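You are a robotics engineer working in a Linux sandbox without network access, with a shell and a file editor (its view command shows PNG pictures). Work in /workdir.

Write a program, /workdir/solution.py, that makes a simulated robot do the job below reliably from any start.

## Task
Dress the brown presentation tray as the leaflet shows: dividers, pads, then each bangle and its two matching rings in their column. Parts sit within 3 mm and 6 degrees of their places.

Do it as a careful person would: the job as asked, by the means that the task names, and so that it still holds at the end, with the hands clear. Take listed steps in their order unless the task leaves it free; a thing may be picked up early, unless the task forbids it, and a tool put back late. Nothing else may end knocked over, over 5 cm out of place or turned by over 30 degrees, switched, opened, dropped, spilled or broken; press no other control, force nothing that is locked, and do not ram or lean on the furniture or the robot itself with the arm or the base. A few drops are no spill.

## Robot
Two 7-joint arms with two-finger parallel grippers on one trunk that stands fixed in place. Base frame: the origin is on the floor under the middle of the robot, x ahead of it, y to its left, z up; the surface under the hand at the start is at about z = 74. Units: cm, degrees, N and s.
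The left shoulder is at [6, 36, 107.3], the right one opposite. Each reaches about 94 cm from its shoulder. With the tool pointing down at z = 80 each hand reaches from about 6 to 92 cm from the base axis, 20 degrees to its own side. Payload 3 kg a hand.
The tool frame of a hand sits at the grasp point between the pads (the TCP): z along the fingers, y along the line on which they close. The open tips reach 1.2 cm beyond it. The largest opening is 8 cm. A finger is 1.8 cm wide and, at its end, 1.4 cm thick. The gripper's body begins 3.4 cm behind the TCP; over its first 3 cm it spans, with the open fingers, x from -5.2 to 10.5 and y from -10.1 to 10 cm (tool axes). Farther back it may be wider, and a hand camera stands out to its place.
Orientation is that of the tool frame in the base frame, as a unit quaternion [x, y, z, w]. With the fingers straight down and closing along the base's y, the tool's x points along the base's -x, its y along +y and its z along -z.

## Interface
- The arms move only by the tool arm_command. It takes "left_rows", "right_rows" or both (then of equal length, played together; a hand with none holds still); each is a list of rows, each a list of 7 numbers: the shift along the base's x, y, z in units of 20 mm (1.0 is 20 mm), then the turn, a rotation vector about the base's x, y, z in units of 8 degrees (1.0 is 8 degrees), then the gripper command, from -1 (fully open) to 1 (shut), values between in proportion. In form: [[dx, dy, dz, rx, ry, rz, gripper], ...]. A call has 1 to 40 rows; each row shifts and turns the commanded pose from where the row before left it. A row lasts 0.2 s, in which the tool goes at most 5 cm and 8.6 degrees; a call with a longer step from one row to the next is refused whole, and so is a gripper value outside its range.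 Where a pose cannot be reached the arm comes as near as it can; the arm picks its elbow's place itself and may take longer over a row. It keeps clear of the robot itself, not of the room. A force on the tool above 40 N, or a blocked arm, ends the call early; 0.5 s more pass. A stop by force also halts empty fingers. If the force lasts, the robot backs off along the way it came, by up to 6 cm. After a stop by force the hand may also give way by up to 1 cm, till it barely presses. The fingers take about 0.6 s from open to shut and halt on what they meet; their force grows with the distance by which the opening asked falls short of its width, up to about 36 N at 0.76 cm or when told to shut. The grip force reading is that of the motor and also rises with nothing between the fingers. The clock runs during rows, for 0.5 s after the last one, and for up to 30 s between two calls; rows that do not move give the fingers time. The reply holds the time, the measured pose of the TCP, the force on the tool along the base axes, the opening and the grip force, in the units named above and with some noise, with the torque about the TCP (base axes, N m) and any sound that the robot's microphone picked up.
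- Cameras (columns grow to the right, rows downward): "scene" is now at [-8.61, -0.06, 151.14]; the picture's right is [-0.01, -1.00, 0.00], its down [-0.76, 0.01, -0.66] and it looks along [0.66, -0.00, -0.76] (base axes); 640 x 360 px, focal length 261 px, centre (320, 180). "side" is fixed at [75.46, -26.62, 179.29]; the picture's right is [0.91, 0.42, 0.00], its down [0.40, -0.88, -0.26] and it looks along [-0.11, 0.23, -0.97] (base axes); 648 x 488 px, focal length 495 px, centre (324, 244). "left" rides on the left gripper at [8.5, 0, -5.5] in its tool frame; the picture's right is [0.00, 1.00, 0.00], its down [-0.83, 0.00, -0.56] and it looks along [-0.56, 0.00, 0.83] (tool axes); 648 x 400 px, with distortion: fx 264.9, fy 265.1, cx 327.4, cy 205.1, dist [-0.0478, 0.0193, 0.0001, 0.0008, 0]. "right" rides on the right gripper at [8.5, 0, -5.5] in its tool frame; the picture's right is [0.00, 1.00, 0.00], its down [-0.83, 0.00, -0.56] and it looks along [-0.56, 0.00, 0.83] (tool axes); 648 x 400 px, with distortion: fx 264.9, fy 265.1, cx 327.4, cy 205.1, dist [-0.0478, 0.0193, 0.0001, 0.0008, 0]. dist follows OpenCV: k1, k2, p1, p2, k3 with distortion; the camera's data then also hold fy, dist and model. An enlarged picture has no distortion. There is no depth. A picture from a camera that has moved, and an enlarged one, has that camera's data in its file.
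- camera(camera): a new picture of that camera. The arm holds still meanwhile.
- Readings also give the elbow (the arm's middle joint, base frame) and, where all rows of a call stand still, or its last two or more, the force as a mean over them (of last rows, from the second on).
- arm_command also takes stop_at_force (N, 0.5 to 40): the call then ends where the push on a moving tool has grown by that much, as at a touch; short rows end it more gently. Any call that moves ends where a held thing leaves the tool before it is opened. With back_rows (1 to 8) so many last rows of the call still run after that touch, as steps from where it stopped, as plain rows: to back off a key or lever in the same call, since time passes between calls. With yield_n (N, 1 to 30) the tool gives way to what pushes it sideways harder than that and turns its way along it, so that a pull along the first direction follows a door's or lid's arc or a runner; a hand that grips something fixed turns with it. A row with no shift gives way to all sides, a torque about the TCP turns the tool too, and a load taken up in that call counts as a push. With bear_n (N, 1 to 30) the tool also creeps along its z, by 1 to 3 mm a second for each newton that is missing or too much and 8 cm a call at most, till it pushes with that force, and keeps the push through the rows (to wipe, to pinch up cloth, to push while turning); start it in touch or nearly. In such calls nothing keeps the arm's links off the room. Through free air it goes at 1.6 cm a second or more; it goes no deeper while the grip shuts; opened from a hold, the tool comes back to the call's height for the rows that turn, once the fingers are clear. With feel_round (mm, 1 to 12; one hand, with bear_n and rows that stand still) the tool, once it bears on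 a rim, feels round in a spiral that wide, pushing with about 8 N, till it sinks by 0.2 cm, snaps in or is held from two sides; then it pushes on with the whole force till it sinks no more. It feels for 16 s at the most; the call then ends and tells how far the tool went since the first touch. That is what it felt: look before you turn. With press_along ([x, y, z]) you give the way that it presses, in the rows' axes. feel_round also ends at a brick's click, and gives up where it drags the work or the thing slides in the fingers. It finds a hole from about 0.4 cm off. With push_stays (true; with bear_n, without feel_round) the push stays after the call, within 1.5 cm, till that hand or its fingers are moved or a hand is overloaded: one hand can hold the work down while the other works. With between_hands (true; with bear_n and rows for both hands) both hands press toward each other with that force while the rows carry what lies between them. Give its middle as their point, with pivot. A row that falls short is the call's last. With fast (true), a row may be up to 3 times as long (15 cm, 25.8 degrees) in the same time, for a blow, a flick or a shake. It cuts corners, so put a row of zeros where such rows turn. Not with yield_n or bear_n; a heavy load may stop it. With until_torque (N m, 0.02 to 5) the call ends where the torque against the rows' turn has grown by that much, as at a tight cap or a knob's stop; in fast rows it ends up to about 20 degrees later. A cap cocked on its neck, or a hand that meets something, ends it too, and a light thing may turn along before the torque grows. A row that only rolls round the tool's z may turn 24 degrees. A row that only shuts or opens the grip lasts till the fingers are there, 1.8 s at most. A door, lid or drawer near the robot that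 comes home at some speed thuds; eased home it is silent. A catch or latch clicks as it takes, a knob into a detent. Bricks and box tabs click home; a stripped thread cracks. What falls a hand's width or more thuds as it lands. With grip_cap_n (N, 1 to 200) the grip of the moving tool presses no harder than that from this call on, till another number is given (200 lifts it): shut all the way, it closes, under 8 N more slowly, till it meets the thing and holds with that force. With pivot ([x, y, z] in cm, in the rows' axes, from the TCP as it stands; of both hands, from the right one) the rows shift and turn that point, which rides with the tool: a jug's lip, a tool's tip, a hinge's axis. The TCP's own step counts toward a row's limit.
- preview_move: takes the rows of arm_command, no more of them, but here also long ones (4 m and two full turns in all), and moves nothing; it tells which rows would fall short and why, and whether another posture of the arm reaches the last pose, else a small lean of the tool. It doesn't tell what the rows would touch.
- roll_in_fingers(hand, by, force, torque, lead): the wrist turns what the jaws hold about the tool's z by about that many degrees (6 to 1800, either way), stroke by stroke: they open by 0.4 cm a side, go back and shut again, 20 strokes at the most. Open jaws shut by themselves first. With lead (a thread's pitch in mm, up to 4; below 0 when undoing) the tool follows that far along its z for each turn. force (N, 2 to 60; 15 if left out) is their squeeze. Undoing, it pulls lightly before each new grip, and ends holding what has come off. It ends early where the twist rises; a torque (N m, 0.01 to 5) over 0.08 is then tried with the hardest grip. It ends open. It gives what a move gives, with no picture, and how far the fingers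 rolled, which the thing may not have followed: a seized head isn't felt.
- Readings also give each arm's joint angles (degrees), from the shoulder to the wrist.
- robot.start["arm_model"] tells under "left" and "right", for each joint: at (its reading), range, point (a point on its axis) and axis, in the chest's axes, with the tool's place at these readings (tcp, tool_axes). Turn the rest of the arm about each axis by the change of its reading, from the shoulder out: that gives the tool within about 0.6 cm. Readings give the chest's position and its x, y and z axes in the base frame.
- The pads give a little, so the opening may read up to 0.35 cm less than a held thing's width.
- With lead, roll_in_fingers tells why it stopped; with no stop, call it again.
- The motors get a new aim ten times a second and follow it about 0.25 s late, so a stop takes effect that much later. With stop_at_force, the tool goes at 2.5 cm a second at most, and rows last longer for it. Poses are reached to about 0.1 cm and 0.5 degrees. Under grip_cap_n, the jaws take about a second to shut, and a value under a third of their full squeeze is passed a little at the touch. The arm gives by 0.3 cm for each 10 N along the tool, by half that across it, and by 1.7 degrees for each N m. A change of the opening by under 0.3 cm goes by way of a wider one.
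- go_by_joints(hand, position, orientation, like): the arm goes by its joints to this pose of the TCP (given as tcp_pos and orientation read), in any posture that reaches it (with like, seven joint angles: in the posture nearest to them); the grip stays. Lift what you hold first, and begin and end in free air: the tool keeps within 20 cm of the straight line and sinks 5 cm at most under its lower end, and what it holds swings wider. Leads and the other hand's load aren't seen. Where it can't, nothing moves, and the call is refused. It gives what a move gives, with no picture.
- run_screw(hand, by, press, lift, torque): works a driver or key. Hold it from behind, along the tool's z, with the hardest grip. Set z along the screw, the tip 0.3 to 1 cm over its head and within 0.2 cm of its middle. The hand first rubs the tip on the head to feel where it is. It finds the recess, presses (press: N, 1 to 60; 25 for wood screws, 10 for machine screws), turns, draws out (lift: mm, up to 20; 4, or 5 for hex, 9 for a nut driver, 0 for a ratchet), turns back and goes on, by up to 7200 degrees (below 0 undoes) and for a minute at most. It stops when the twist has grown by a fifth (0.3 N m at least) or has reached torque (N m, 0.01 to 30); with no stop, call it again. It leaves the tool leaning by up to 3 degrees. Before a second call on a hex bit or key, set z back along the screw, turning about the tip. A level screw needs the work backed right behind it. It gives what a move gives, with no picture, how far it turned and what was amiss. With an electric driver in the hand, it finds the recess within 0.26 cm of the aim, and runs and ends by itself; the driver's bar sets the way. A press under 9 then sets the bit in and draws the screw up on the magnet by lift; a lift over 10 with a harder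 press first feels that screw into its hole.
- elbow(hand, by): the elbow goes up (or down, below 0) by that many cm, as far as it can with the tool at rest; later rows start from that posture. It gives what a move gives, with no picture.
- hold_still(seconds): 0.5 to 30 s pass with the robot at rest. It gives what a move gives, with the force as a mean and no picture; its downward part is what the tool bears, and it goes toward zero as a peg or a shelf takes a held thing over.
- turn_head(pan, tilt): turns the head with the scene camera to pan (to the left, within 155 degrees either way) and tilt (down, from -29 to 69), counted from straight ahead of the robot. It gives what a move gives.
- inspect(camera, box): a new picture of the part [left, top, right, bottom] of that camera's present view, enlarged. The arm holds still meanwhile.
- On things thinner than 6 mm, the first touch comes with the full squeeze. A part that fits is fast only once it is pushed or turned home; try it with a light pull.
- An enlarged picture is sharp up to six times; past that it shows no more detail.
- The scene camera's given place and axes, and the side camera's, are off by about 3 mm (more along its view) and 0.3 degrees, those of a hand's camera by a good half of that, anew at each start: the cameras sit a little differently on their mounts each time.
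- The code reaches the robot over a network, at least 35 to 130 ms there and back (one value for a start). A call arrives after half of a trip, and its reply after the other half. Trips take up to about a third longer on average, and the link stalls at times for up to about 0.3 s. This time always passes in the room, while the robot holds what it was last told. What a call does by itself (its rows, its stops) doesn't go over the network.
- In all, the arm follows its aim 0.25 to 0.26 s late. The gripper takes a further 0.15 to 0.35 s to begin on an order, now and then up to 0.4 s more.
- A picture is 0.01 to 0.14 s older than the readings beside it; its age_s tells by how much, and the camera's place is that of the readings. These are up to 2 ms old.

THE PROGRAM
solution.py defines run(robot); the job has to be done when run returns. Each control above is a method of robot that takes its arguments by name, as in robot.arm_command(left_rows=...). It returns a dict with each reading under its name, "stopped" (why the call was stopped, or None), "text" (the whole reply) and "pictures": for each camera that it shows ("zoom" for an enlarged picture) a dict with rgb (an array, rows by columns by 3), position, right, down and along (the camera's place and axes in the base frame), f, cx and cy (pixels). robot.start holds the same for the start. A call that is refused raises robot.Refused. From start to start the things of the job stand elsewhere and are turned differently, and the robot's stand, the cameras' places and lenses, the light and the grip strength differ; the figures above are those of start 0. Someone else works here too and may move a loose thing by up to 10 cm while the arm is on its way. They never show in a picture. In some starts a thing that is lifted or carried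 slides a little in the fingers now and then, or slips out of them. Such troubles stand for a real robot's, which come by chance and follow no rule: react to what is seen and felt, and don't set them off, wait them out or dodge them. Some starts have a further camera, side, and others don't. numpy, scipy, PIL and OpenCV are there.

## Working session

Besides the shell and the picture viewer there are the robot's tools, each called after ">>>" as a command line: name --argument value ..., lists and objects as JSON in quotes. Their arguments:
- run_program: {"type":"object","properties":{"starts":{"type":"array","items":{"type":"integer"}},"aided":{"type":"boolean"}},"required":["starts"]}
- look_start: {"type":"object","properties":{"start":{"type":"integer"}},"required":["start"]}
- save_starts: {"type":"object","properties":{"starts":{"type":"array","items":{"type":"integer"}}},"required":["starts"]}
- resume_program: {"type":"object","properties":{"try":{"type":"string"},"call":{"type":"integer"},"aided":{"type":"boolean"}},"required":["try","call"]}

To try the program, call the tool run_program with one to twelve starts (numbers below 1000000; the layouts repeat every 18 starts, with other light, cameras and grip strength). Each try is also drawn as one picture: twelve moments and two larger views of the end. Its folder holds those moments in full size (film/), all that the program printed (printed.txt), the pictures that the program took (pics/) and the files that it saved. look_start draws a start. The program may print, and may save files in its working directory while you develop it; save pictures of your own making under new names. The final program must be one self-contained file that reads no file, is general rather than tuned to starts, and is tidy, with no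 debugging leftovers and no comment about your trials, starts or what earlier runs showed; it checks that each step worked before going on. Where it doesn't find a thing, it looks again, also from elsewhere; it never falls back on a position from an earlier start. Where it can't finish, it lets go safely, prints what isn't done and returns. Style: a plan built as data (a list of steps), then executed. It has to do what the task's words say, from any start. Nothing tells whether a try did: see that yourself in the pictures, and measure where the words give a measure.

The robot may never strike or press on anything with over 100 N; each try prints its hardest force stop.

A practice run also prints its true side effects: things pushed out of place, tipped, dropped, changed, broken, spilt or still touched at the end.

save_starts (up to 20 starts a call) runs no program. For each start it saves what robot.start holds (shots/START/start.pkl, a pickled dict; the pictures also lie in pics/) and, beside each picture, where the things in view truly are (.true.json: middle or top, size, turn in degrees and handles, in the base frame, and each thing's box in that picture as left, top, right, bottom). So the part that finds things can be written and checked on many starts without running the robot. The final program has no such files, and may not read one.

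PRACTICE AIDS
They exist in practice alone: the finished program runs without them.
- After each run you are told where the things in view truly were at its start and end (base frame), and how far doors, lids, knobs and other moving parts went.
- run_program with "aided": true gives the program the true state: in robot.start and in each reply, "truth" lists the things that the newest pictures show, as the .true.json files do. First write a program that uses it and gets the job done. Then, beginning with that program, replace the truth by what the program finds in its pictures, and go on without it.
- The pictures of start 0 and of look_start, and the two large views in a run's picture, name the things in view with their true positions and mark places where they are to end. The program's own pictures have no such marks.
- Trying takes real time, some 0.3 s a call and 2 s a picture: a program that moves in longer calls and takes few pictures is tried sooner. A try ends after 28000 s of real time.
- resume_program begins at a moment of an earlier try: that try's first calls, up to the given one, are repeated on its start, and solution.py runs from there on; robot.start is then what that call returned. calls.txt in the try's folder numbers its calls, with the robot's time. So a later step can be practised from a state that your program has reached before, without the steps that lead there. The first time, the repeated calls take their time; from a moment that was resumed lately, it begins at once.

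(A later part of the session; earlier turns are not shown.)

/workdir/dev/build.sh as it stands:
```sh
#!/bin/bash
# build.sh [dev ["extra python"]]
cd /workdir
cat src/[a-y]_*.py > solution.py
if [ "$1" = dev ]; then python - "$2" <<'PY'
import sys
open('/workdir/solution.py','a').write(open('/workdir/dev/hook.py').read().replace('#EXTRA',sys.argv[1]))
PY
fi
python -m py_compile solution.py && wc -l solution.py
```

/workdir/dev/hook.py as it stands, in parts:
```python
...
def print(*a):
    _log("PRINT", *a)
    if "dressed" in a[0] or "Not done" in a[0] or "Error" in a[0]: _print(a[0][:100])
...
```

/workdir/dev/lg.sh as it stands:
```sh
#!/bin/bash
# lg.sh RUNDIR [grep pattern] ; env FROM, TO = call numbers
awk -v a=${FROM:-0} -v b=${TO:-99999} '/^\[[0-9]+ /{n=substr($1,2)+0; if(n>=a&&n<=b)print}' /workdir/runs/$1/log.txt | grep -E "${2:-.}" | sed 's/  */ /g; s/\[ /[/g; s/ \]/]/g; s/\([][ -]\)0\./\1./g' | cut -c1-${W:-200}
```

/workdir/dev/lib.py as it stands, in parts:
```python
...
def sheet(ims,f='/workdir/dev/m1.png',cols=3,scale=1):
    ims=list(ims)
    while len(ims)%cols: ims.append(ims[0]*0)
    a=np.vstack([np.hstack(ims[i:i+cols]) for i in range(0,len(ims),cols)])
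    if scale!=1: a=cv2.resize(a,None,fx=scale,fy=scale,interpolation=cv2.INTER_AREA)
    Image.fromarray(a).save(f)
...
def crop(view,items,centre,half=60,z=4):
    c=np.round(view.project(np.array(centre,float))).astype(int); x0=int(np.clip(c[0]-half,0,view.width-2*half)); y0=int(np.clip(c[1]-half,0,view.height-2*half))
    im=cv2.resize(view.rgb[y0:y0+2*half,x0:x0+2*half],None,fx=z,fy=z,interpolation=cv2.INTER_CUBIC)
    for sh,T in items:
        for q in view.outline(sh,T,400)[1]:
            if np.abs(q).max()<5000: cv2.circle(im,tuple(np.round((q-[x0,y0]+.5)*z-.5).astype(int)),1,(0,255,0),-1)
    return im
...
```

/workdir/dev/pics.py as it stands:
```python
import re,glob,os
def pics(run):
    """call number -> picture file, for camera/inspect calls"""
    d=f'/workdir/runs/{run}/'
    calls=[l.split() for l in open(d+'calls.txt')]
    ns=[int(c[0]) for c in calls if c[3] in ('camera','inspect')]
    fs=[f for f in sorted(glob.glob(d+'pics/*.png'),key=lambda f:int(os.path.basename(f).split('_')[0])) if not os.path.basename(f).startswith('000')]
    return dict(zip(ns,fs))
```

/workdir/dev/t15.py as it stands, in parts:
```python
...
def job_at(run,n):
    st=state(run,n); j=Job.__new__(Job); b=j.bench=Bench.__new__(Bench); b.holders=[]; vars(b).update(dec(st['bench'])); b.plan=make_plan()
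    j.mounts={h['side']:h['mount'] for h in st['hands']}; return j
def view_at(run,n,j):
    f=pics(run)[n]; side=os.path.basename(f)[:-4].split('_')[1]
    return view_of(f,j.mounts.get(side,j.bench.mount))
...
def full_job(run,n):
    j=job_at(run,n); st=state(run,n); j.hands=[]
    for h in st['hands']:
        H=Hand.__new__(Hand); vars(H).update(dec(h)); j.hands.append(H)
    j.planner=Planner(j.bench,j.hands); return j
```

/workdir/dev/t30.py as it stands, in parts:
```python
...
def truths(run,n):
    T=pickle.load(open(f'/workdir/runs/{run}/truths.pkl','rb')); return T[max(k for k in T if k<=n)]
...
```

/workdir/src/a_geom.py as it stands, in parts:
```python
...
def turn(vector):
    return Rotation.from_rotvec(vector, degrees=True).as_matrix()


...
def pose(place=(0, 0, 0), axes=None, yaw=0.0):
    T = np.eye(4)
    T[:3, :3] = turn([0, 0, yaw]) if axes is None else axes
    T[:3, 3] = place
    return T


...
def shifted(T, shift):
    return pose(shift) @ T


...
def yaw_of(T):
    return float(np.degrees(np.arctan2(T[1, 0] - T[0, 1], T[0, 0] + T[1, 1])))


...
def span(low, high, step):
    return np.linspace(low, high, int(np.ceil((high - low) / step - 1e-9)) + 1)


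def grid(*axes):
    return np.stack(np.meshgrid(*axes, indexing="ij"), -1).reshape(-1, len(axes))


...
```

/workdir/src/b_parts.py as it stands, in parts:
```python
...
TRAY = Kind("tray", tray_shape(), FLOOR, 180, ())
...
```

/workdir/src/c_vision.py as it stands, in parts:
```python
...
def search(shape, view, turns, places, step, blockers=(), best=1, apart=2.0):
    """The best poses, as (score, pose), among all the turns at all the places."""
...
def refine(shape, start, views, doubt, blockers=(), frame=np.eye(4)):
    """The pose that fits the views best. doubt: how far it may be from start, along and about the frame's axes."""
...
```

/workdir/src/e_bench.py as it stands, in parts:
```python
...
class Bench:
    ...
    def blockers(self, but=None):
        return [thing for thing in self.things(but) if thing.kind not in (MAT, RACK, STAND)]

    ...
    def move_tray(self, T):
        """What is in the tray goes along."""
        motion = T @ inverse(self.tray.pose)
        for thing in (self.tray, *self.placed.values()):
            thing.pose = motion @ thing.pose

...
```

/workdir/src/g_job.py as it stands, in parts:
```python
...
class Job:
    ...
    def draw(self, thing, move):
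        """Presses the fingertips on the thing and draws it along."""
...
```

```bash
cd /workdir && W=170 dev/lg.sh 016_start2 "STEP|TROUBLE|draw|DROP|near|sight|choose|feel" | awk '/ring/||1' | tail -75
```

```text
[389 806s] choose left cost 18.6/2.5 pick [56.9 -1.55 77.78] yaw -.3 tilt 8.9 put [59.42 14.48 77.99] yaw -91.0 tilt .1 
[392 820s] sight [57.02 -1.52 77.04] yaw -90.6 tilt 5.8 q .53 est-true [.02 .18 .14] TILT 180 z 76.9
[394 825s] near True [57.03 -1.71 76.8] yaw -90.4 tilt 9.8 [.66, .67] est-true [.03 -.01 -.1] TILT 180 z 76.9
[395 825s] choose left cost 19.2/1.0 pick [57.01 -1.56 77.68] yaw -30.4 tilt 9.8 put [59.42 14.48 77.89] yaw -91.0 tilt .1 
[397 844s] near True [57.03 -1.71 76.79] yaw -90.4 tilt 8.1 [.64, .63] est-true [.03 -.01 -.11] TILT 180 z 76.9
[399 848s] feel True off [-.09 -.03 2.08] f [.2 -.2 1.7]
[402 852s] TROUBLE the fingers met something on the way down 
[402 852s] STEP left red ring cpu 258
[403 852s] choose left cost 17.7/2.5 pick [57.03 -1.57 77.78] yaw -.4 tilt 8.1 put [59.42 14.48 77.99] yaw -91.0 tilt .1 
[406 872s] sight [57.06 -1.72 76.81] yaw -90.5 tilt 6.2 q .46 est-true [.06 -.02 -.09] TILT 180 z 76.9
[408 877s] near True [57.05 -1.73 76.76] yaw -90.4 tilt 8.5 [.67, .69] est-true [.05 -.03 -.14] TILT 180 z 76.9
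[409 877s] choose left cost 18.9/2.5 pick [57.04 -1.58 77.75] yaw -.4 tilt 8.5 put [59.42 14.48 77.99] yaw -91.0 tilt .1 
[411 904s] near True [57.04 -1.72 76.75] yaw -90.4 tilt 9.4 [.67, .69] est-true [.04 -.02 -.15] TILT 180 z 76.9
[413 908s] feel True off [.1 -.1 1.86] f [.1 -.6 .6]
[416 912s] TROUBLE the fingers met something on the way down 
[416 912s] STEP left red ring cpu 302
[417 912s] choose left cost 20.6/1.8 pick [56.99 -1.7 77.65] yaw -105.2 tilt 3.4 put [59.41 14.35 78.02] yaw -91.0 tilt 8.0 
[420 940s] sight [57.06 -1.66 77.01] yaw -90.4 tilt .0 q .51 est-true [.06 .04 .11] TILT 180 z 76.9
[422 945s] near True [57.01 -1.67 76.82] yaw -90.4 tilt 9.8 [.63, .65] est-true [.01 .03 -.08] TILT 180 z 76.9
[423 945s] choose left cost 21.6/1.8 pick [56.96 -1.64 77.72] yaw -105.2 tilt 3.5 put [59.41 14.35 78.02] yaw -91.0 tilt 8.0 
[425 970s] near True [57.02 -1.64 76.88] yaw -90.7 tilt 5.0 [.63, .68] est-true [.02 .06 -.02] TILT 180 z 76.9
[427 973s] feel True off [.11 . 2.94] f [-.1 -.2 .2]
[430 977s] TROUBLE the fingers met something on the way down 
[430 977s] STEP right red ring cpu 355
[436 992s] feel True off [-.04 .25 .41] f [-1.1 .4 -.5]
[439 997s] draw right cost .7 [56.83 -1.63 78.69] yaw 45.0 tilt .0 [56.72 -2.27 78.69]
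[441 1024s] choose left cost 18.3/1.0 pick [56.96 -2.21 77.78] yaw -.7 tilt 5.0 put [59.35 10.88 77.89] yaw -91.0 tilt .1 
[444 1028s] sight [57.21 -1.85 76.86] yaw -90.5 tilt 6.9 q .48 est-true [.11 .05 -.04] TILT 180 z 76.9
[446 1033s] near True [57.21 -1.95 76.74] yaw -90.4 tilt 9.5 [.67, .68] est-true [.11 -.05 -.16] TILT 180 z 76.9
[447 1033s] choose left cost 24.7/2.5 pick [57.17 -1.78 77.72] yaw -.4 tilt 9.5 put [59.35 10.88 77.99] yaw -91.0 tilt .1 
[449 1060s] near True [57.21 -1.94 76.75] yaw -90.5 tilt 9.3 [.65, .64] est-true [.11 -.04 -.15] TILT 180 z 76.9
[451 1064s] feel True off [.01 .09 1.86] f [-.4 .3 1.]
[454 1068s] TROUBLE the fingers met something on the way down 
[454 1068s] STEP right red ring cpu 407
[455 1068s] choose left cost 24.7/3.4 pick [57.28 -2.16 77.62] yaw -75.7 tilt 14.8 put [59.34 10.51 78.22] yaw -91.0 tilt 24.0 
[458 1091s] sight [57.07 -1.87 77.11] yaw -90.5 tilt .1 q .59 est-true [-.03 .03 .21] TILT 180 z 76.9
[460 1097s] near True [57.22 -1.86 76.63] yaw -90.5 tilt 10.2 [.6, .58] est-true [.12 .04 -.27] TILT 180 z 76.9
[461 1097s] choose left cost 24.6/1.0 pick [57.13 -1.73 77.52] yaw -30.5 tilt 10.2 put [59.35 10.88 77.89] yaw -91.0 tilt .1 
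[463 1125s] near True [57.22 -1.82 76.89] yaw -90.5 tilt .2 [.56, .58] est-true [.12 .08 -.01] TILT 180 z 76.9
[464 1125s] choose left cost 19.6/2.5 pick [57.22 -1.82 77.89] yaw -.5 tilt .2 put [59.35 10.88 77.99] yaw -91.0 tilt .1 
[466 1148s] near True [57.23 -1.83 76.89] yaw -90.5 tilt .3 [.56, .55] est-true [.13 .07 -.01] TILT 180 z 76.9
[468 1152s] feel True off [.16 .03 1.35] f [. -.4 1.2]
[471 1157s] TROUBLE the fingers met something on the way down 
[471 1157s] STEP right red ring cpu 477
[472 1157s] choose left cost 22.2/3.4 pick [57.32 -2.18 77.71] yaw -75.4 tilt 24.0 put [59.34 10.51 78.22] yaw -91.0 tilt 24.0 
[475 1176s] sight [57.11 -1.84 77.11] yaw -90.5 tilt .1 q .59 est-true [.01 .06 .21] TILT 180 z 76.9
[477 1182s] near True [57.16 -1.82 77.02] yaw -90.5 tilt .1 [.61, .57] est-true [.06 .08 .12] TILT 180 z 76.9
[478 1182s] choose left cost 22.3/4.9 pick [56.8 -2.02 77.93] yaw -150.5 tilt 23.9 put [59.34 10.47 78.31] yaw -91.0 tilt 24.0 
[480 1207s] near True [57.18 -1.82 76.98] yaw -90.5 tilt .2 [.58, .57] est-true [.08 .08 .08] TILT 180 z 76.9
[482 1211s] feel True off [.03 -.04 1.48] f [-.3 .1 1.]
[485 1215s] TROUBLE the fingers met something on the way down 
[485 1215s] STEP right red ring cpu 519
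[486 1215s] choose left cost 22.1/3.4 pick [57.28 -2.17 77.8] yaw -75.5 tilt 24.1 put [59.34 10.51 78.22] yaw -91.0 tilt 24.0 
[489 1244s] sight [57.15 -1.79 76.96] yaw -90.5 tilt .0 q .61 est-true [.05 .11 .06] TILT 180 z 76.9
[491 1248s] near True [57.09 -1.79 77.04] yaw -90.5 tilt .1 [.6, .57] est-true [-.01 .11 .14] TILT 180 z 76.9
[492 1248s] choose left cost 22.0/2.6 pick [56.88 -1.67 77.9] yaw -30.5 tilt 15.9 put [59.36 11.13 78.13] yaw -91.0 tilt 16.0 
[494 1274s] near True [57.13 -1.79 76.97] yaw -90.5 tilt .1 [.58, .61] est-true [.03 .11 .07] TILT 180 z 76.9
[496 1278s] feel True off [.16 .08 1.68] f [.7 . .1]
[499 1282s] TROUBLE the fingers met something on the way down 
[499 1282s] STEP right red ring cpu 566
[500 1282s] choose left cost 23.0/3.4 pick [57.23 -2.14 77.79] yaw -75.5 tilt 24.1 put [59.34 10.51 78.22] yaw -91.0 tilt 24.0 
[503 1305s] sight [57.14 -1.79 76.98] yaw -90.5 tilt .0 q .64 est-true [.04 .11 .08] TILT 180 z 76.9
[505 1309s] near True [57.2 -1.76 76.9] yaw -90.5 tilt .1 [.59, .57] est-true [.1 .14 .] TILT 180 z 76.9
[506 1309s] choose left cost 23.3/3.4 pick [57.29 -2.11 77.72] yaw -75.4 tilt 24.0 put [59.34 10.51 78.22] yaw -91.0 tilt 24.0 
[507 1309s] near True [57.19 -1.76 76.9] yaw -90.5 tilt .2 [.58, .56] est-true [.09 .14 .] TILT 180 z 76.9
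[509 1333s] feel True off [.1 .03 3.09] f [.1 .1 1.]
[512 1337s] TROUBLE the fingers met something on the way down 
[512 1337s] STEP right red ring cpu 609
[513 1337s] choose left cost 24.0/2.5 pick [57.19 -1.76 77.9] yaw -.5 tilt .2 put [59.35 10.88 77.99] yaw -91.0 tilt .1 
[516 1361s] sight [57.06 -1.56 77.02] yaw -90.5 tilt 5.7 q .53 est-true [.06 .14 .12] TILT 180 z 76.9
[518 1367s] near True [57.05 -1.73 76.77] yaw -90.3 tilt 9.5 [.67, .69] est-true [.05 -.03 -.13] TILT 180 z 76.9
[519 1367s] choose left cost 24.7/1.8 pick [57.01 -1.71 77.67] yaw -105.1 tilt 3.2 put [59.35 10.76 78.02] yaw -91.0 tilt 8.0 
[521 1386s] near True [57.04 -1.72 76.79] yaw -90.3 tilt 7.5 [.67, .7] est-true [.04 -.02 -.11] TILT 180 z 76.9
[523 1389s] feel True off [-.09 .04 2.97] f [-1. -.3 .3]
[526 1393s] TROUBLE the fingers met something on the way down 
```

```bash
cd /workdir && FROM=335 TO=392 W=170 dev/lg.sh 016_start2 | grep -v elbow | head -48; cat dev/t28.py; cat dev/resume.sh; ls runs/016_start2 | head -20
```

```text
[338 627s] feel True off [.07 -.11 .44] f [.3 .4 -.7]
[341 632s] draw right cost .7 [56.83 -1.63 78.69] yaw 60.0 tilt .0 [56.6 -2.27 78.69]
[343 648s] choose left cost 12.7/1.8 pick [56.99 -2.25 77.64] yaw -90.6 tilt 3.1 put [59.41 14.35 78.02] yaw -91.0 tilt 8.0 
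[346 653s] sight [57.08 -1.81 77.08] yaw -90.8 tilt .0 q .53 est-true [-.02 .09 .18] TILT 180 z 76.9
[347 653s] choose left cost 7.5/2.5 pick [57.08 -1.81 78.08] yaw -.8 tilt .0 put [59.42 14.48 77.99] yaw -91.0 tilt .1 
[349 666s] near True [57.2 -1.83 76.68] yaw -90.8 tilt 9.4 [.62, .67] est-true [.1 .07 -.22] TILT 180 z 76.9
[351 684s] choose right cost 14.9/1.0 pick [57.15 -1.69 77.56] yaw 74.2 tilt 9.4 put [59.42 14.48 77.89] yaw 89.0 tilt .1 
[353 688s] near True [57.1 -1.89 76.76] yaw -90.8 tilt .3 [.58, .56] est-true [. .01 -.14] TILT 180 z 76.9
[355 691s] feel True off [.09 .01 2.77] f [1.1 -.8 .9]
[358 695s] TROUBLE the fingers met something on the way down 
[358 695s] PRINT left red ring: the fingers met something on the way down
[358 695s] STEP left red ring cpu 149
[360 710s] choose left cost 10.1/2.5 pick [57.1 -1.89 77.76] yaw -.8 tilt .3 put [59.42 14.48 77.99] yaw -91.0 tilt .1 
[363 715s] sight [57.01 -1.5 77.02] yaw -90.8 tilt 5.3 q .54 est-true [.11 .2 .12] TILT 180 z 76.9
[365 720s] near True [57.01 -1.71 76.76] yaw -90.5 tilt 9.3 [.64, .65] est-true [.11 -.01 -.14] TILT 180 z 76.9
[366 720s] choose left cost 15.6/2.5 pick [57. -1.55 77.75] yaw -.5 tilt 9.3 put [59.42 14.48 77.99] yaw -91.0 tilt .1 
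[368 735s] near True [57.01 -1.7 76.75] yaw -90.4 tilt 10.0 [.63, .64] est-true [.11 . -.15] TILT 180 z 76.9
[370 738s] feel True off [.05 -.05 1.9] f [.7 -.3 .9]
[373 742s] TROUBLE the fingers met something on the way down 
[373 742s] PRINT left red ring: the fingers met something on the way down
[373 742s] STEP left red ring cpu 177
[374 742s] choose left cost 17.0/1.8 pick [56.94 -1.67 77.65] yaw -105.1 tilt 4.7 put [59.41 14.35 78.02] yaw -91.0 tilt 8.0 
[377 758s] sight [56.91 -1.63 77.11] yaw -90.4 tilt .1 q .48 est-true [.01 .07 .21] TILT 180 z 76.9
[378 758s] choose left cost 13.0/2.5 pick [56.91 -1.63 78.11] yaw -.4 tilt .1 put [59.42 14.48 77.99] yaw -91.0 tilt .1 
[380 776s] near True [56.99 -1.71 76.77] yaw -90.4 tilt 12.3 [.65, .65] est-true [.09 -.01 -.13] TILT 180 z 76.9
[381 776s] choose left cost 17.8/1.8 pick [56.9 -1.65 77.66] yaw -104.9 tilt 6.9 put [59.41 14.35 78.02] yaw -91.0 tilt 8.0 
[383 799s] near True [56.96 -1.69 76.79] yaw -90.3 tilt 8.9 [.61, .62] est-true [.06 .01 -.11] TILT 180 z 76.9
[385 802s] feel True off [-.07 -.04 2.82] f [-.2 .2 .3]
[388 806s] TROUBLE the fingers met something on the way down 
[388 806s] PRINT left red ring: the fingers met something on the way down
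[388 806s] STEP left red ring cpu 226
[389 806s] choose left cost 18.6/2.5 pick [56.9 -1.55 77.78] yaw -.3 tilt 8.9 put [59.42 14.48 77.99] yaw -91.0 tilt .1 
[392 820s] sight [57.02 -1.52 77.04] yaw -90.6 tilt 5.8 q .53 est-true [.02 .18 .14] TILT 180 z 76.9
from t15 import *
def raw(run,n):
    im=np.array(Image.open(pics(run)[n]).convert('RGB')); o=np.zeros((400,648,3),np.uint8); o[:im.shape[0],:im.shape[1]]=im[:400]; return o
if __name__=='__main__':
    sheet([raw(a.split(':')[0],int(a.split(':')[1])) for a in sys.argv[1:]],cols=2)
#!/bin/bash
# resume.sh RUN CALL ["extra python"]
/workdir/dev/build.sh dev "_resume('$(base64 -w0 /workdir/runs/$1/state_$2.pkl)')
$3"
calls.txt
film
film.png
log.txt
pics
printed.txt
solution.py
state_116.pkl
state_134.pkl
state_150.pkl
state_166.pkl
state_182.pkl
state_198.pkl
state_214.pkl
state_237.pkl
state_244.pkl
state_265.pkl
state_272.pkl
state_291.pkl
state_305.pkl
```

```bash
cd /workdir && ls runs/016_start2/pics | tr '\n' ' ' | tail -c 1200; echo; sed -n '330,360p' runs/016_start2/calls.txt | cut -c1-220; cat dev/lib.py dev/t15.py dev/t30.py
```

```text
eft.png 330_left.json 330_left.png 334_left.json 334_left.png 337_left.json 337_left.png 349_right.json 349_right.png 364_left.json 364_left.png 366_left.json 366_left.png 370_left.json 370_left.png 389_left.json 389_left.png 392_left.json 392_left.png 397_right.json 397_right.png 407_left.json 407_left.png 409_left.json 409_left.png 413_left.json 413_left.png 422_left.json 422_left.png 426_left.json 426_left.png 429_left.json 429_left.png 439_left.json 439_left.png 441_left.json 441_left.png 444_left.json 444_left.png 454_left.json 454_left.png 456_left.json 456_left.png 459_left.json 459_left.png 469_left.json 469_left.png 471_left.json 471_left.png 474_left.json 474_left.png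 494_left.json 494_left.png 496_left.json 496_left.png 500_left.json 500_left.png 509_left.json 509_left.png 511_left.json 511_left.png 515_left.json 515_left.png 518_left.json 518_left.png 527_left.json 527_left.png 530_left.json 530_left.png 533_left.json 533_left.png 542_left.json 542_left.png 545_left.json 545_left.png 548_left.json 548_left.png 557_left.json 557_left.png 559_left.json 559_left.png 562_left.json 562_left.png 571_left.json 571_left.png 573_left.json 573_left.png 576_left.json 576_left.png 
330 608.6 s arm_command
331 609.6 s arm_command
332 610.9 s arm_command
333 613.0 s arm_command
334 617.3 s arm_command
335 618.8 s elbow
336 623.0 s arm_command
337 624.0 s arm_command
338 627.4 s arm_command
339 629.1 s arm_command
340 630.5 s arm_command
341 632.0 s arm_command
342 648.5 s arm_command
343 648.6 s preview_move
344 648.7 s preview_move
345 652.7 s arm_command
346 652.7 s camera
347 664.7 s preview_move
348 666.3 s arm_command
349 666.3 s camera
350 683.8 s arm_command
351 683.9 s preview_move
352 688.1 s arm_command
353 688.2 s camera
354 689.9 s arm_command
355 691.1 s arm_command
356 692.3 s arm_command
357 693.6 s arm_command
358 695.2 s arm_command
359 710.4 s arm_command
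360 710.5 s preview_move
import json,glob,os,pickle,time
from PIL import Image
import cv2
for _f in sorted(glob.glob('/workdir/src/[a-y]_*.py')): exec(compile(open(_f).read(),_f,'exec'))
np.set_printoptions(precision=2,suppress=True,linewidth=160)
def load(f):
    p=json.load(open(f.replace('.png','.json'))); p['rgb']=np.array(Image.open(f).convert('RGB')); return p
def truth(s):
    th={}
    for f in glob.glob(f'/workdir/shots/{s%18}/pics/*.true.json'):
        for t in json.load(open(f))['things']: th[(t['name'],tuple(t['centre']))]=t
    return list(th.values())
def tray_true(s): return np.array([t for t in truth(s) if t['name']=='long divider'][0]['centre'])+[-9.4,27.5,-1.0]
def draw(view,items,col=(0,255,0)):
    im=np.zeros((400,648,3),np.uint8); im[:view.height,:view.width]=view.rgb[:400]
    im[:view.height,:view.width][view.covered[:400]>0]//=2
    for sh,T in items:
        for q in view.outline(sh,T,200)[1]:
            if np.abs(q).max()<5000: cv2.circle(im,tuple(np.round(q).astype(int)),0,col,-1)
    return im
def sheet(ims,f='/workdir/dev/m1.png',cols=3,scale=1):
    ims=list(ims)
    while len(ims)%cols: ims.append(ims[0]*0)
    a=np.vstack([np.hstack(ims[i:i+cols]) for i in range(0,len(ims),cols)])
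    if scale!=1: a=cv2.resize(a,None,fx=scale,fy=scale,interpolation=cv2.INTER_AREA)
    Image.fromarray(a).save(f)
def view_of(f,mount=None):
    d=os.path.dirname(f); cam=os.path.basename(f)[:-4].split('_')[1]; cam='scene' if cam=='zoom' else cam
    return View(load(f),np.zeros(6) if mount is None else np.array(mount),white_of(load(f'{d}/000_{cam}.png')))
def crop(view,items,centre,half=60,z=4):
    c=np.round(view.project(np.array(centre,float))).astype(int); x0=int(np.clip(c[0]-half,0,view.width-2*half)); y0=int(np.clip(c[1]-half,0,view.height-2*half))
    im=cv2.resize(view.rgb[y0:y0+2*half,x0:x0+2*half],None,fx=z,fy=z,interpolation=cv2.INTER_CUBIC)
    for sh,T in items:
        for q in view.outline(sh,T,400)[1]:
            if np.abs(q).max()<5000: cv2.circle(im,tuple(np.round((q-[x0,y0]+.5)*z-.5).astype(int)),1,(0,255,0),-1)
    return im
from pics import pics
from lib import *
import re,sys
# replay sightings and in_place checks of a run
def state(run,n):
    fs=sorted(glob.glob(f'/workdir/runs/{run}/state_*.pkl'),key=lambda f:int(f.split('_')[-1][:-4]))
    return pickle.load(open([f for f in fs if int(f.split('_')[-1][:-4])<n][-1],'rb'))
K={k.name:k for k in (*DIVIDERS,*PADS,*BANDS,TRAY,MAT,LEAFLET,RACK,STAND)}
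def dec(v):
    if isinstance(v,tuple) and len(v) and isinstance(v[0],str) and v[0]=='THING': return Thing(K[v[1]],*v[2:])
    if isinstance(v,list): return [dec(x) for x in v]
    if isinstance(v,dict): return {k:dec(x) for k,x in v.items()}
    return v
def job_at(run,n):
    st=state(run,n); j=Job.__new__(Job); b=j.bench=Bench.__new__(Bench); b.holders=[]; vars(b).update(dec(st['bench'])); b.plan=make_plan()
    j.mounts={h['side']:h['mount'] for h in st['hands']}; return j
def view_at(run,n,j):
    f=pics(run)[n]; side=os.path.basename(f)[:-4].split('_')[1]
    return view_of(f,j.mounts.get(side,j.bench.mount))
if __name__=='__main__':
  plan={s.name:s for s in make_plan()}
  for run in sys.argv[1:]:
    for l in open(f'/workdir/runs/{run}/log.txt'):
        m=re.match(r'\[(\d+) \d+s\]   in_place (.*) (True|False) (\[.*?\]) q (\S+) est-true (\[.*\])',l)
        if m and 'divider' not in m[2]:
            n=int(m[1]); j=job_at(run,n); v=view_at(run,n,j); st=plan[m[2]]; b=j.bench
            old=np.array(m[4][1:-1].split(),float); et=np.array(m[6][1:-1].split(),float)
            b.follow_tray([v]); goal=b.tray.pose@st.goal
            f=refine_at_rest(st.kind.shape,goal,[v],(.3,.3,.4,4,4,2),[b.tray,*b.placed.values()],.05)
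            e=difference(goal,nearest_copy(st.kind,f.pose,goal))
            print(run[-1],m[2].ljust(17),old,m[5],'->',e,round(f.quality,2),' est-true',(et+e[:3]-old[:3]))
def full_job(run,n):
    j=job_at(run,n); st=state(run,n); j.hands=[]
    for h in st['hands']:
        H=Hand.__new__(Hand); vars(H).update(dec(h)); j.hands.append(H)
    j.planner=Planner(j.bench,j.hands); return j
from t15 import *
def truths(run,n):
    T=pickle.load(open(f'/workdir/runs/{run}/truths.pkl','rb')); return T[max(k for k in T if k<=n)]
if __name__=='__main__':
  for run in ('015_start14','015_start1','015_start11'):
    j=job_at(run,60); tr=truth(int(run[9:]))
    for t in j.bench.loose:
        c=[np.array(x['centre']) for x in tr if x['name'].endswith(t.kind.name)]
        e=min((t.place-x for x in c),key=np.linalg.norm)
        if t.kind is RING and t.colour!='green': print(e,end=' ')
    print()
  ims=[]
  for run,n,c in (('015_start14',389,(66.6,-15.2,77.4)),('015_start1',385,(71.8,-3.3,76.9))):
    j=full_job(run,n); b=j.bench; v=view_at(run,n,j); th=min(b.matching(RING,'red'),key=lambda t:t.quality); print(th.place,th.quality,[t for t in truths(run,n) if 'red resin ring' in t['name'] and abs(t['centre'][0]-c[0])<1])
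    bl=b.blockers(th)
    heaped=np.vstack([b.places_near(th.place,12,.3,.4+l) for l in (.5,2,3.5)]); heaped=heaped[np.linalg.norm(heaped[:,:2]-c[:2],axis=1)<3]
    for turns in turns_of(RING,True):
      for s,T in search(RING.shape,v,turns,heaped,.3,bl,2,1.17):
        f=refine_at_rest(RING.shape,T,[v],(.6,.6,.8,8,8,4),bl); t=Thing(RING,f.pose)
        print(round(s,2),f.pose[:3,3],round(tilt_of(f.pose)),round(f.quality,2),round(f.seen,2),[o.kind.name for o in bl if clash(t,o)],colour_of(t,v,bl)); ims.append(crop(v,[(RING.shape,f.pose)],c,30,5))
  sheet(ims,cols=4)
```

```bash
cd /workdir/dev && cat > t31.py <<'E'
from t30 import *
run='016_start2'; ims=[]
for n in (346,349,353,365,444,446):
    j=full_job(run,n); v=view_at(run,n,j)
    ims.append(crop(v,[],(57.6,-2.4,76.9),70,3))
sheet(ims,cols=3)
j=full_job(run,340); b=j.bench
print(b.tray.pose[:3,3],yaw_of(b.tray.pose)); print([(k,t.place) for k,t in b.placed.items() if 'ring pad' in k])
print([ (t['name'],t['centre'],t.get('yaw')) for t in truths(run,346) if 'ring pad' in t['name'] or 'red resin ring' in t['name']])
E
python t31.py
```

```text
[63.    5.11 75.49] -1.0302879666710016
[('left ring pad', array([59.38, 12.68, 75.49])), ('middle ring pad', array([66.75,  5.05, 75.49])), ('right ring pad', array([59.11, -2.32, 75.49]))]
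[('ring pad', [59.1, -3.2, 77.5], 91.0), ('ring pad', [66.6, 4.3, 77.5], -90.0), ('red resin ring', [50.5, -23.5, 76.4], -90.0), ('red resin ring', [57.1, -1.9, 76.9], 97.0), ('ring pad', [59.0, 11.8, 77.5], -90.0)]
```

View /workdir/dev/m1.png

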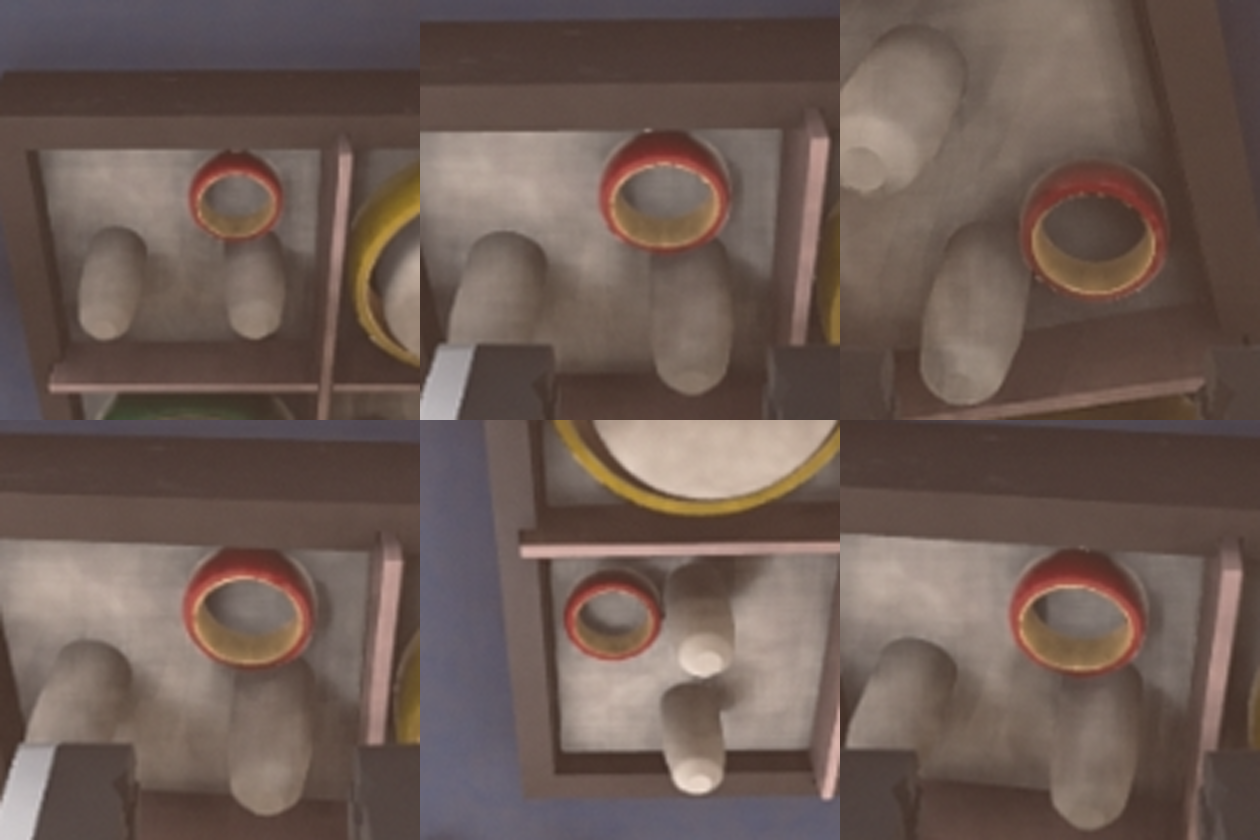

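```bash
cd /workdir && FROM=330 W=150 dev/lg.sh 016_start15 "STEP|TROUBLE|draw|DROP|near|sight|survey|in_place|pressed|held" | head -90
```

```text
[331 604s] TROUBLE forced drop 
[331 604s] STEP right red ring cpu 95
[336 608s] sight [60.64 -5.17 78.18] yaw 88.9 tilt 23.5 q .57 est-true [-.66 -.37 .88] TILT 23 z 77.3
[341 622s] sight [61.34 -4.7 77.31] yaw 90.6 tilt 21.2 q .52 est-true [.04 .1 .01] TILT 23 z 77.3
[344 628s] near True [61.39 -4.82 77.15] yaw 90.3 tilt 23.7 [.45, .73] est-true [.09 -.02 -.15] TILT 23 z 77.3
[347 643s] near True [61.36 -4.81 77.31] yaw 88.9 tilt 23.7 [.47, .6] est-true [.06 -.01 .01] TILT 23 z 77.3
[352 652s] TROUBLE the fingers met something on the way down 
[352 652s] STEP right red ring cpu 117
[363 675s] draw right cost .7 [61.61 -4.32 78.73] yaw 30.0 tilt .0 [61.77 -2.28 78.73]
[368 695s] sight [61.65 -4.16 77.31] yaw 89.6 tilt 4.6 q .49 est-true [.05 .44 .41]
[371 713s] near True [61.66 -4.58 76.78] yaw 89.6 tilt 5.2 [.65, .71] est-true [.06 .02 -.12]
[376 736s] near True [61.66 -4.59 76.77] yaw 89.5 tilt 5.2 [.6, .66] est-true [.06 .01 -.13]
[381 744s] TROUBLE the fingers met something on the way down 
[381 744s] STEP right red ring cpu 159
[388 760s] draw right cost 1.0 [61.61 -4.32 78.73] yaw 150.0 tilt .0 [61.61 -2.39 78.73]
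[394 786s] sight [61.68 -3.22 77.19] yaw 89.6 tilt 5.7 q .55 est-true [.08 .28 .29]
[396 790s] near True [61.65 -3.48 76.79] yaw 89.6 tilt 6.2 [.62, .68] est-true [.05 .02 -.11]
[399 813s] near True [61.7 -3.46 76.71] yaw 89.6 tilt .2 [.63, .69] est-true [.1 .04 -.19]
[404 822s] TROUBLE the fingers met something on the way down 
[404 822s] STEP right red ring cpu 198
[413 843s] draw right cost .7 [61.62 -3.46 78.73] yaw 120.0 tilt .0 [61.6 -2.52 78.73]
[418 869s] sight [61.54 -2.87 76.9] yaw 89.6 tilt 7.9 q .49 est-true [-.06 .13 -.]
[420 875s] near True [61.6 -2.91 76.89] yaw 89.3 tilt 4.8 [.62, .67] est-true [-. .09 -.01]
[425 901s] near True [61.59 -2.97 76.87] yaw 89.3 tilt .0 [.59, .62] est-true [-.01 .03 -.03]
[430 908s] TROUBLE the fingers met something on the way down 
[430 908s] STEP right red ring cpu 235
[435 941s] sight [61.7 -2.79 77.07] yaw 89.3 tilt 6.4 q .52 est-true [.1 .21 .17]
[437 947s] near True [61.72 -2.93 76.7] yaw 89.3 tilt .0 [.59, .67] est-true [.12 .07 -.2]
[440 975s] near True [61.72 -2.93 76.77] yaw 89.3 tilt .2 [.58, .67] est-true [.12 .07 -.13]
[445 984s] TROUBLE the fingers met something on the way down 
[445 984s] STEP right red ring cpu 290
[450 1008s] sight [61.6 -2.98 77.] yaw 89.3 tilt .4 q .58 est-true [-. .02 .1]
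[452 1021s] near True [61.63 -3.01 76.86] yaw 89.3 tilt 5.7 [.68, .7] est-true [.03 -.01 -.04]
[457 1056s] near True [61.6 -3.02 76.89] yaw 89.3 tilt .2 [.62, .63] est-true [. -.02 -.01]
[462 1063s] TROUBLE the fingers met something on the way down 
[462 1063s] STEP right red ring cpu 348
[467 1095s] sight [61.69 -2.85 77.08] yaw 89.3 tilt 6.4 q .51 est-true [.09 .15 .18]
[469 1101s] near True [61.71 -2.96 76.79] yaw 89.3 tilt .2 [.61, .65] est-true [.11 .04 -.11]
[472 1126s] near True [61.68 -2.97 76.83] yaw 89.3 tilt 4.1 [.65, .72] est-true [.08 .03 -.07]
[477 1136s] TROUBLE the fingers met something on the way down 
[477 1136s] STEP left yellow ring cpu 399
[481 1141s] sight [55.46 -13.45 76.38] yaw -.1 tilt .1 q .70 est-true [.06 .05 -.02]
[484 1144s] near True [55.46 -13.45 76.38] yaw -.1 tilt .3 [.76, .82] est-true [.06 .05 -.02]
[488 1153s] STOP stopped in row 11 (left hand): the held thing left the tool; the commanded pose is now the measured one
[491 1157s] TROUBLE stopped in row 11 (left hand): the held thing left the tool 
[491 1157s] PRINT left yellow ring: stopped in row 11 (left hand): the held thing left the tool
[491 1157s] STEP left yellow ring cpu 403
[495 1165s] sight [58.42 -9.84 75.48] yaw -91.1 tilt .0 q .65 est-true [-.08 .06 .08]
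[500 1179s] sight [58.54 -9.81 75.38] yaw -91.1 tilt .1 q .67 est-true [.04 .09 -.02]
[502 1184s] near True [58.5 -9.81 75.43] yaw -91.1 tilt .3 [.71, .72] est-true [. .09 .03]
[507 1194s] held [-.02 .01 -.03 -1.01 -2.2 .] w 2.27 [.51, .51] est-true [.08 .04 .]
[510 1202s] pressed False off [-.11 -.49 .63] [-.11 1.22 .16]
[513 1205s] held [-. . -. . -. .] w 2.24 [.27, .28] est-true [-.02 -.08 -.23] TILT 64 z 81.6
[516 1213s] pressed False off [.08 -.49 .64] [.32 .34 .1]
[523 1226s] held [. -. -. -. . .] w 2.24 [.3, .31] est-true [-.01 -.09 -.2] TILT 67 z 81.6
[526 1242s] pressed False off [.05 .5 1.35] [-.73 .24 .06]
[533 1254s] TROUBLE it doesn't go into its place 
[533 1254s] STEP left yellow ring cpu 414
[537 1259s] sight [56.34 25.63 76.08] yaw -92.1 tilt .1 q .58 est-true [-.36 .03 .68]
[539 1263s] near True [56.77 25.66 75.45] yaw -92.1 tilt .2 [.72, .71] est-true [.07 .06 .05]
[542 1267s] near True [56.76 25.66 75.45] yaw -92.1 tilt .4 [.71, .69] est-true [.06 .06 .05]
[547 1277s] held [-. .02 . .15 .19 -.] w 2.26 [.68, .67] est-true [-.02 .14 .03]
[550 1291s] pressed True off [-.19 -.62 .3] [.23 .45 -.01]
[556 1298s] in_place left yellow ring True [. -.03 . -. -.01 -.] q .79 TRUE [-.01 -.02 .]
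[556 1298s] STEP right yellow ring cpu 420
[561 1306s] sight [60.38 -18.48 76.35] yaw .0 tilt .0 q .76 est-true [-.12 .02 -.05]
[563 1310s] near True [60.4 -18.48 76.33] yaw .0 tilt .2 [.79, .81] est-true [-.1 .02 -.07]
[568 1321s] FORCED DROP row 9 [68.51 -3.13 81.76]
[571 1326s] TROUBLE forced drop 
[571 1326s] STEP right yellow ring cpu 422
[577 1330s] TROUBLE it isn't where it was 
[577 1330s] STEP right yellow ring cpu 428
[584 1339s] survey 3 rr 62,-3 .51; gr 60,-23 .51; gr 55,-18 .45
[604 1376s] survey 3 rr 62,-3 .51; gr 60,-23 .51; gr 55,-18 .45
[611 1380s] survey 3 rr 62,-3 .51; gr 60,-23 .51; gr 55,-18 .45
[631 1425s] survey 4 rr 62,-3 .51; gr 60,-23 .51; gr 55,-18 .45; yr 51,56 .33
[638 1433s] TROUBLE it isn't where it was 
```

```bash
cd /workdir && FROM=320 TO=560 W=150 dev/lg.sh 016_start15 "tray|AGAIN|pressed" ; cd dev; python - <<'E'
from t30 import *
for n in (320,340,370,395,420,440,470,506,513,523,547,556):
    print(n,[ (t['centre'],t.get('yaw')) for t in truths('016_start15',n) if 'long divider' in t['name'] or 'short' in t['name']])
E
```

```text
[507 1194s] tray True [68.11 4.85 75.53] yaw -2.1 tilt .0 [.59] .45
[510 1202s] pressed False off [-.11 -.49 .63] [-.11 1.22 .16]
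[513 1205s] tray True [68.12 4.9 75.52] yaw -2.1 tilt .0 [.66] .37
[516 1213s] pressed False off [.08 -.49 .64] [.32 .34 .1]
[521 1220s] head tray [68.06 5.85 75.45] yaw -2.3 tilt .0 [.69]
[521 1220s] AGAIN moved True [68.06 5.85 75.45] yaw -2.3 tilt .0 [.69]
[523 1226s] tray True [68.17 5.9 75.5] yaw -2.1 tilt .0 [.75] .38
[526 1242s] pressed False off [.05 .5 1.35] [-.73 .24 .06]
[547 1277s] tray True [68.3 6. 75.5] yaw -2.9 tilt .0 [.71] .39
[550 1291s] pressed True off [-.19 -.62 .3] [.23 .45 -.01]
[556 1298s] tray True [68.31 5.42 75.51] yaw -2.6 tilt .0 [.75] .65
320 [([67.9, 4.8, 76.7], -91.0), ([67.9, 8.6, 76.7], 179.0), ([67.8, 1.1, 76.7], 179.0)]
340 [([67.9, 4.8, 76.7], -91.0), ([67.9, 8.6, 76.7], 179.0), ([67.8, 1.1, 76.7], 179.0)]
370 [([67.9, 4.8, 76.7], -91.0), ([67.9, 8.6, 76.7], 179.0), ([67.8, 1.1, 76.7], 179.0)]
395 [([68.1, 5.7, 76.7], -92.0), ([68.2, 9.5, 76.7], 178.0), ([68.0, 2.0, 76.7], 178.0)]
420 [([68.1, 5.9, 76.7], -92.0), ([68.2, 9.7, 76.7], 178.0), ([68.0, 2.2, 76.7], 178.0)]
440 [([68.1, 5.9, 76.7], -92.0), ([68.3, 9.7, 76.7], 178.0), ([68.0, 2.2, 76.7], 178.0)]
470 [([68.1, 5.9, 76.7], -92.0), ([68.2, 9.6, 76.7], 178.0), ([68.0, 2.2, 76.7], 178.0)]
506 [([68.1, 5.8, 76.7], -92.0), ([68.2, 9.6, 76.7], 178.0), ([68.0, 2.1, 76.7], 178.0)]
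513 [([68.1, 5.8, 76.7], -92.0), ([68.2, 9.6, 76.8], 178.0), ([68.0, 2.1, 76.7], 178.0)]
523 [([68.2, 5.8, 76.7], -92.0), ([68.2, 9.6, 76.7], 178.0), ([68.0, 2.1, 76.7], 178.0)]
547 [([68.2, 5.1, 76.7], -93.0), ([68.4, 8.9, 76.7], 177.0), ([68.0, 1.3, 76.7], 177.0)]
556 [([68.3, 5.4, 76.7], -92.0), ([68.5, 9.1, 76.7], 178.0), ([68.1, 1.6, 76.7], 178.0)]
```

```bash
cd /workdir/dev && cat pics.py && cat > t32.py <<'E'
from t30 import *
from multiprocessing import Pool
def one(a):
    run,n,logged=a
    j=job_at(run,n); b=j.bench
    try: v=view_at(run,n,j)
    except KeyError: return None
    if v.width!=648: return None
    tr=[t for t in truths(run,n) if 'divider' in t['name'] and abs(t['centre'][2]-76.75)<.12]
    L=[t for t in tr if 'long' in t['name']]
    level=pose([*logged[:2],b.floor],yaw=logged[3]); out=[]
    b.move_tray(level)
    for off in ((0,0),(0,.9),(.9,0),(0,-.9),(-.9,0),(.5,.5)):
        b.move_tray(shifted(level,[*off,0])); r=[]
        for wider in (1,3):
            doubt=(0.25*wider,0.25*wider,0.1,0.1,0.1,0.6*wider)
            f=refine(TRAY.shape,b.tray.pose,[v],doubt,b.blockers(b.tray)); r.append((f.quality,np.linalg.norm(f.pose[:2,3]-(L[0]['centre'][:2] if L else logged[:2]))))
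        out.append(r)
    return run,n,out
jobs=[]
for run in ('016_start15','016_start4','015_start11','015_start12','016_start3'):
    for l in open(f'/workdir/runs/{run}/log.txt'):
        m=re.match(r'\[(\d+) \d+s\]     tray True \[(.*?)\] yaw (\S+)',l)
        if m: jobs.append((run,int(m[1]),np.r_[np.array(m[2].split(),float),float(m[3])]))
print(len(jobs))
with Pool(os.cpu_count()) as p: R=[r for r in p.map(one,jobs) if r]
pickle.dump(R,open('t32.pkl','wb'))
A=np.array([r[2] for r in R]) # n, off, wider, (q,err)
for th in (0.0,.02,.04,.06):
    pick=np.where(A[:,:,1,0]>A[:,:,0,0]+th,A[:,:,1,1],A[:,:,0,1]); print(th,(pick>.4).sum(0),len(A))
print('narrow only',((A[:,:,0,1]>.4)&(A[:,:,0,0]>.55)).sum(0))
E
nproc; time python t32.py
```

```text
import re,glob,os
def pics(run):
    """call number -> picture file, for camera/inspect calls"""
    d=f'/workdir/runs/{run}/'
    calls=[l.split() for l in open(d+'calls.txt')]
    ns=[int(c[0]) for c in calls if c[3] in ('camera','inspect')]
    fs=[f for f in sorted(glob.glob(d+'pics/*.png'),key=lambda f:int(os.path.basename(f).split('_')[0])) if not os.path.basename(f).startswith('000')]
    return dict(zip(ns,fs))
2
211
0.0 [ 2 11  9 15 14 16] 211
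0.02 [ 3 14  9 21 15 16] 211
0.04 [ 3 27 10 35 16 21] 211
0.06 [ 3 38 10 40 19 24] 211
narrow only [ 3 79 23 65 25 24]
real	1m17.673s
user	2m26.096s
sys	0m2.472s
```

```bash
cd /workdir/dev && cat > t33.py <<'E'
from t30 import *
from multiprocessing import Pool
def one(a):
    run,n,logged=a
    j=job_at(run,n); b=j.bench
    try: v=view_at(run,n,j)
    except KeyError: return None
    if v.width!=648: return None
    tr=[t for t in truths(run,n) if 'divider' in t['name'] and abs(t['centre'][2]-76.75)<.12]
    L=[t for t in tr if 'long' in t['name']]
    level=pose([*logged[:2],b.floor],yaw=logged[3]); out=[]; ts=[]
    for off in ((0,0),(0,.9),(.9,0),(0,-.9),(-.9,0),(.5,.5)):
        b.move_tray(pose([*(logged[:2]+off),b.floor],yaw=logged[3]+(np.random.randn() if any(off) else 0))); r=[]; T0=b.tray.pose; bl=b.blockers(b.tray)
        t=time.process_time(); v.maps={}
        found=search(TRAY.shape,v,[turn([0,0,yaw_of(T0)+a]) for a in range(-3,4)],T0[:3,3]+grid(span(-2,2,.15),span(-2,2,.15),[0]),.15,bl,2,.5)
        for T in [T0]+[T for _,T in found]+[T0]*(2-len(found)):
            f=refine(TRAY.shape,T,[v],(0.25,0.25,0.1,0.1,0.1,0.6),bl); r.append((f.quality,np.linalg.norm(f.pose[:2,3]-(L[0]['centre'][:2] if L else logged[:2]))))
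        out.append(r); ts.append(time.process_time()-t)
    return run,n,out,np.mean(ts)
jobs=[]
for run in ('016_start15','016_start4','015_start11','015_start12','016_start3'):
    for l in open(f'/workdir/runs/{run}/log.txt'):
        m=re.match(r'\[(\d+) \d+s\]     tray True \[(.*?)\] yaw (\S+)',l)
        if m: jobs.append((run,int(m[1]),np.r_[np.array(m[2].split(),float),float(m[3])]))
with Pool(os.cpu_count()) as p: R=[r for r in p.map(one,jobs) if r]
pickle.dump(R,open('t33.pkl','wb'))
A=np.array([r[2] for r in R]); print(np.mean([r[3] for r in R]))
for k in (2,3):
  for th in (0.0,.02,.04):
    Q=A[:,:,:k,0]-np.array([0,th,th])[:k]; i=Q.argmax(2); e=np.take_along_axis(A[...,1],i[...,None],2)[...,0]; print(k,th,(e>.4).sum(0),len(A))
print([(R[i][0],R[i][1],A[i,0].round(2).tolist()) for i in np.flatnonzero(e[:,0]>.4)])
E
time python t33.py
```

```text
0.2950618820078985
2 0.0 [ 4 31 25 33 24 15] 211
2 0.02 [ 4 33 25 38 25 15] 211
2 0.04 [ 4 43 25 43 27 18] 211
3 0.0 [ 5 18 14 13 10  8] 211
3 0.02 [ 4 21 14 19 10  9] 211
3 0.04 [ 4 31 15 25 12 11] 211
[('016_start15', 507, [[0.51, 0.84], [0.39, 0.95], [0.37, 1.33]]), ('016_start15', 513, [[0.51, 0.89], [0.33, 1.3], [0.34, 0.95]]), ('016_start15', 547, [[0.57, 0.89], [0.57, 0.08], [0.42, 0.94]]), ('015_start11', 212, [[0.61, 0.1], [0.77, 1.89], [0.61, 0.11]])]
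real	3m24.471s
user	6m34.965s
sys	0m4.733s
```

```bash
cd /workdir/dev && cat > t34.py <<'E'
from t30 import *
ims=[]
for run,n,T in (('016_start15',507,pose([68.11,4.85,75.53],yaw=-2.1)),('016_start15',547,pose([68.3,6.0,75.5],yaw=-2.9))):
    j=job_at(run,n); v=view_at(run,n,j); ims.append(draw(v,[(TRAY.shape,T)]))
sheet(ims,cols=2)
E
python t34.py
```

```text
(no output)
```

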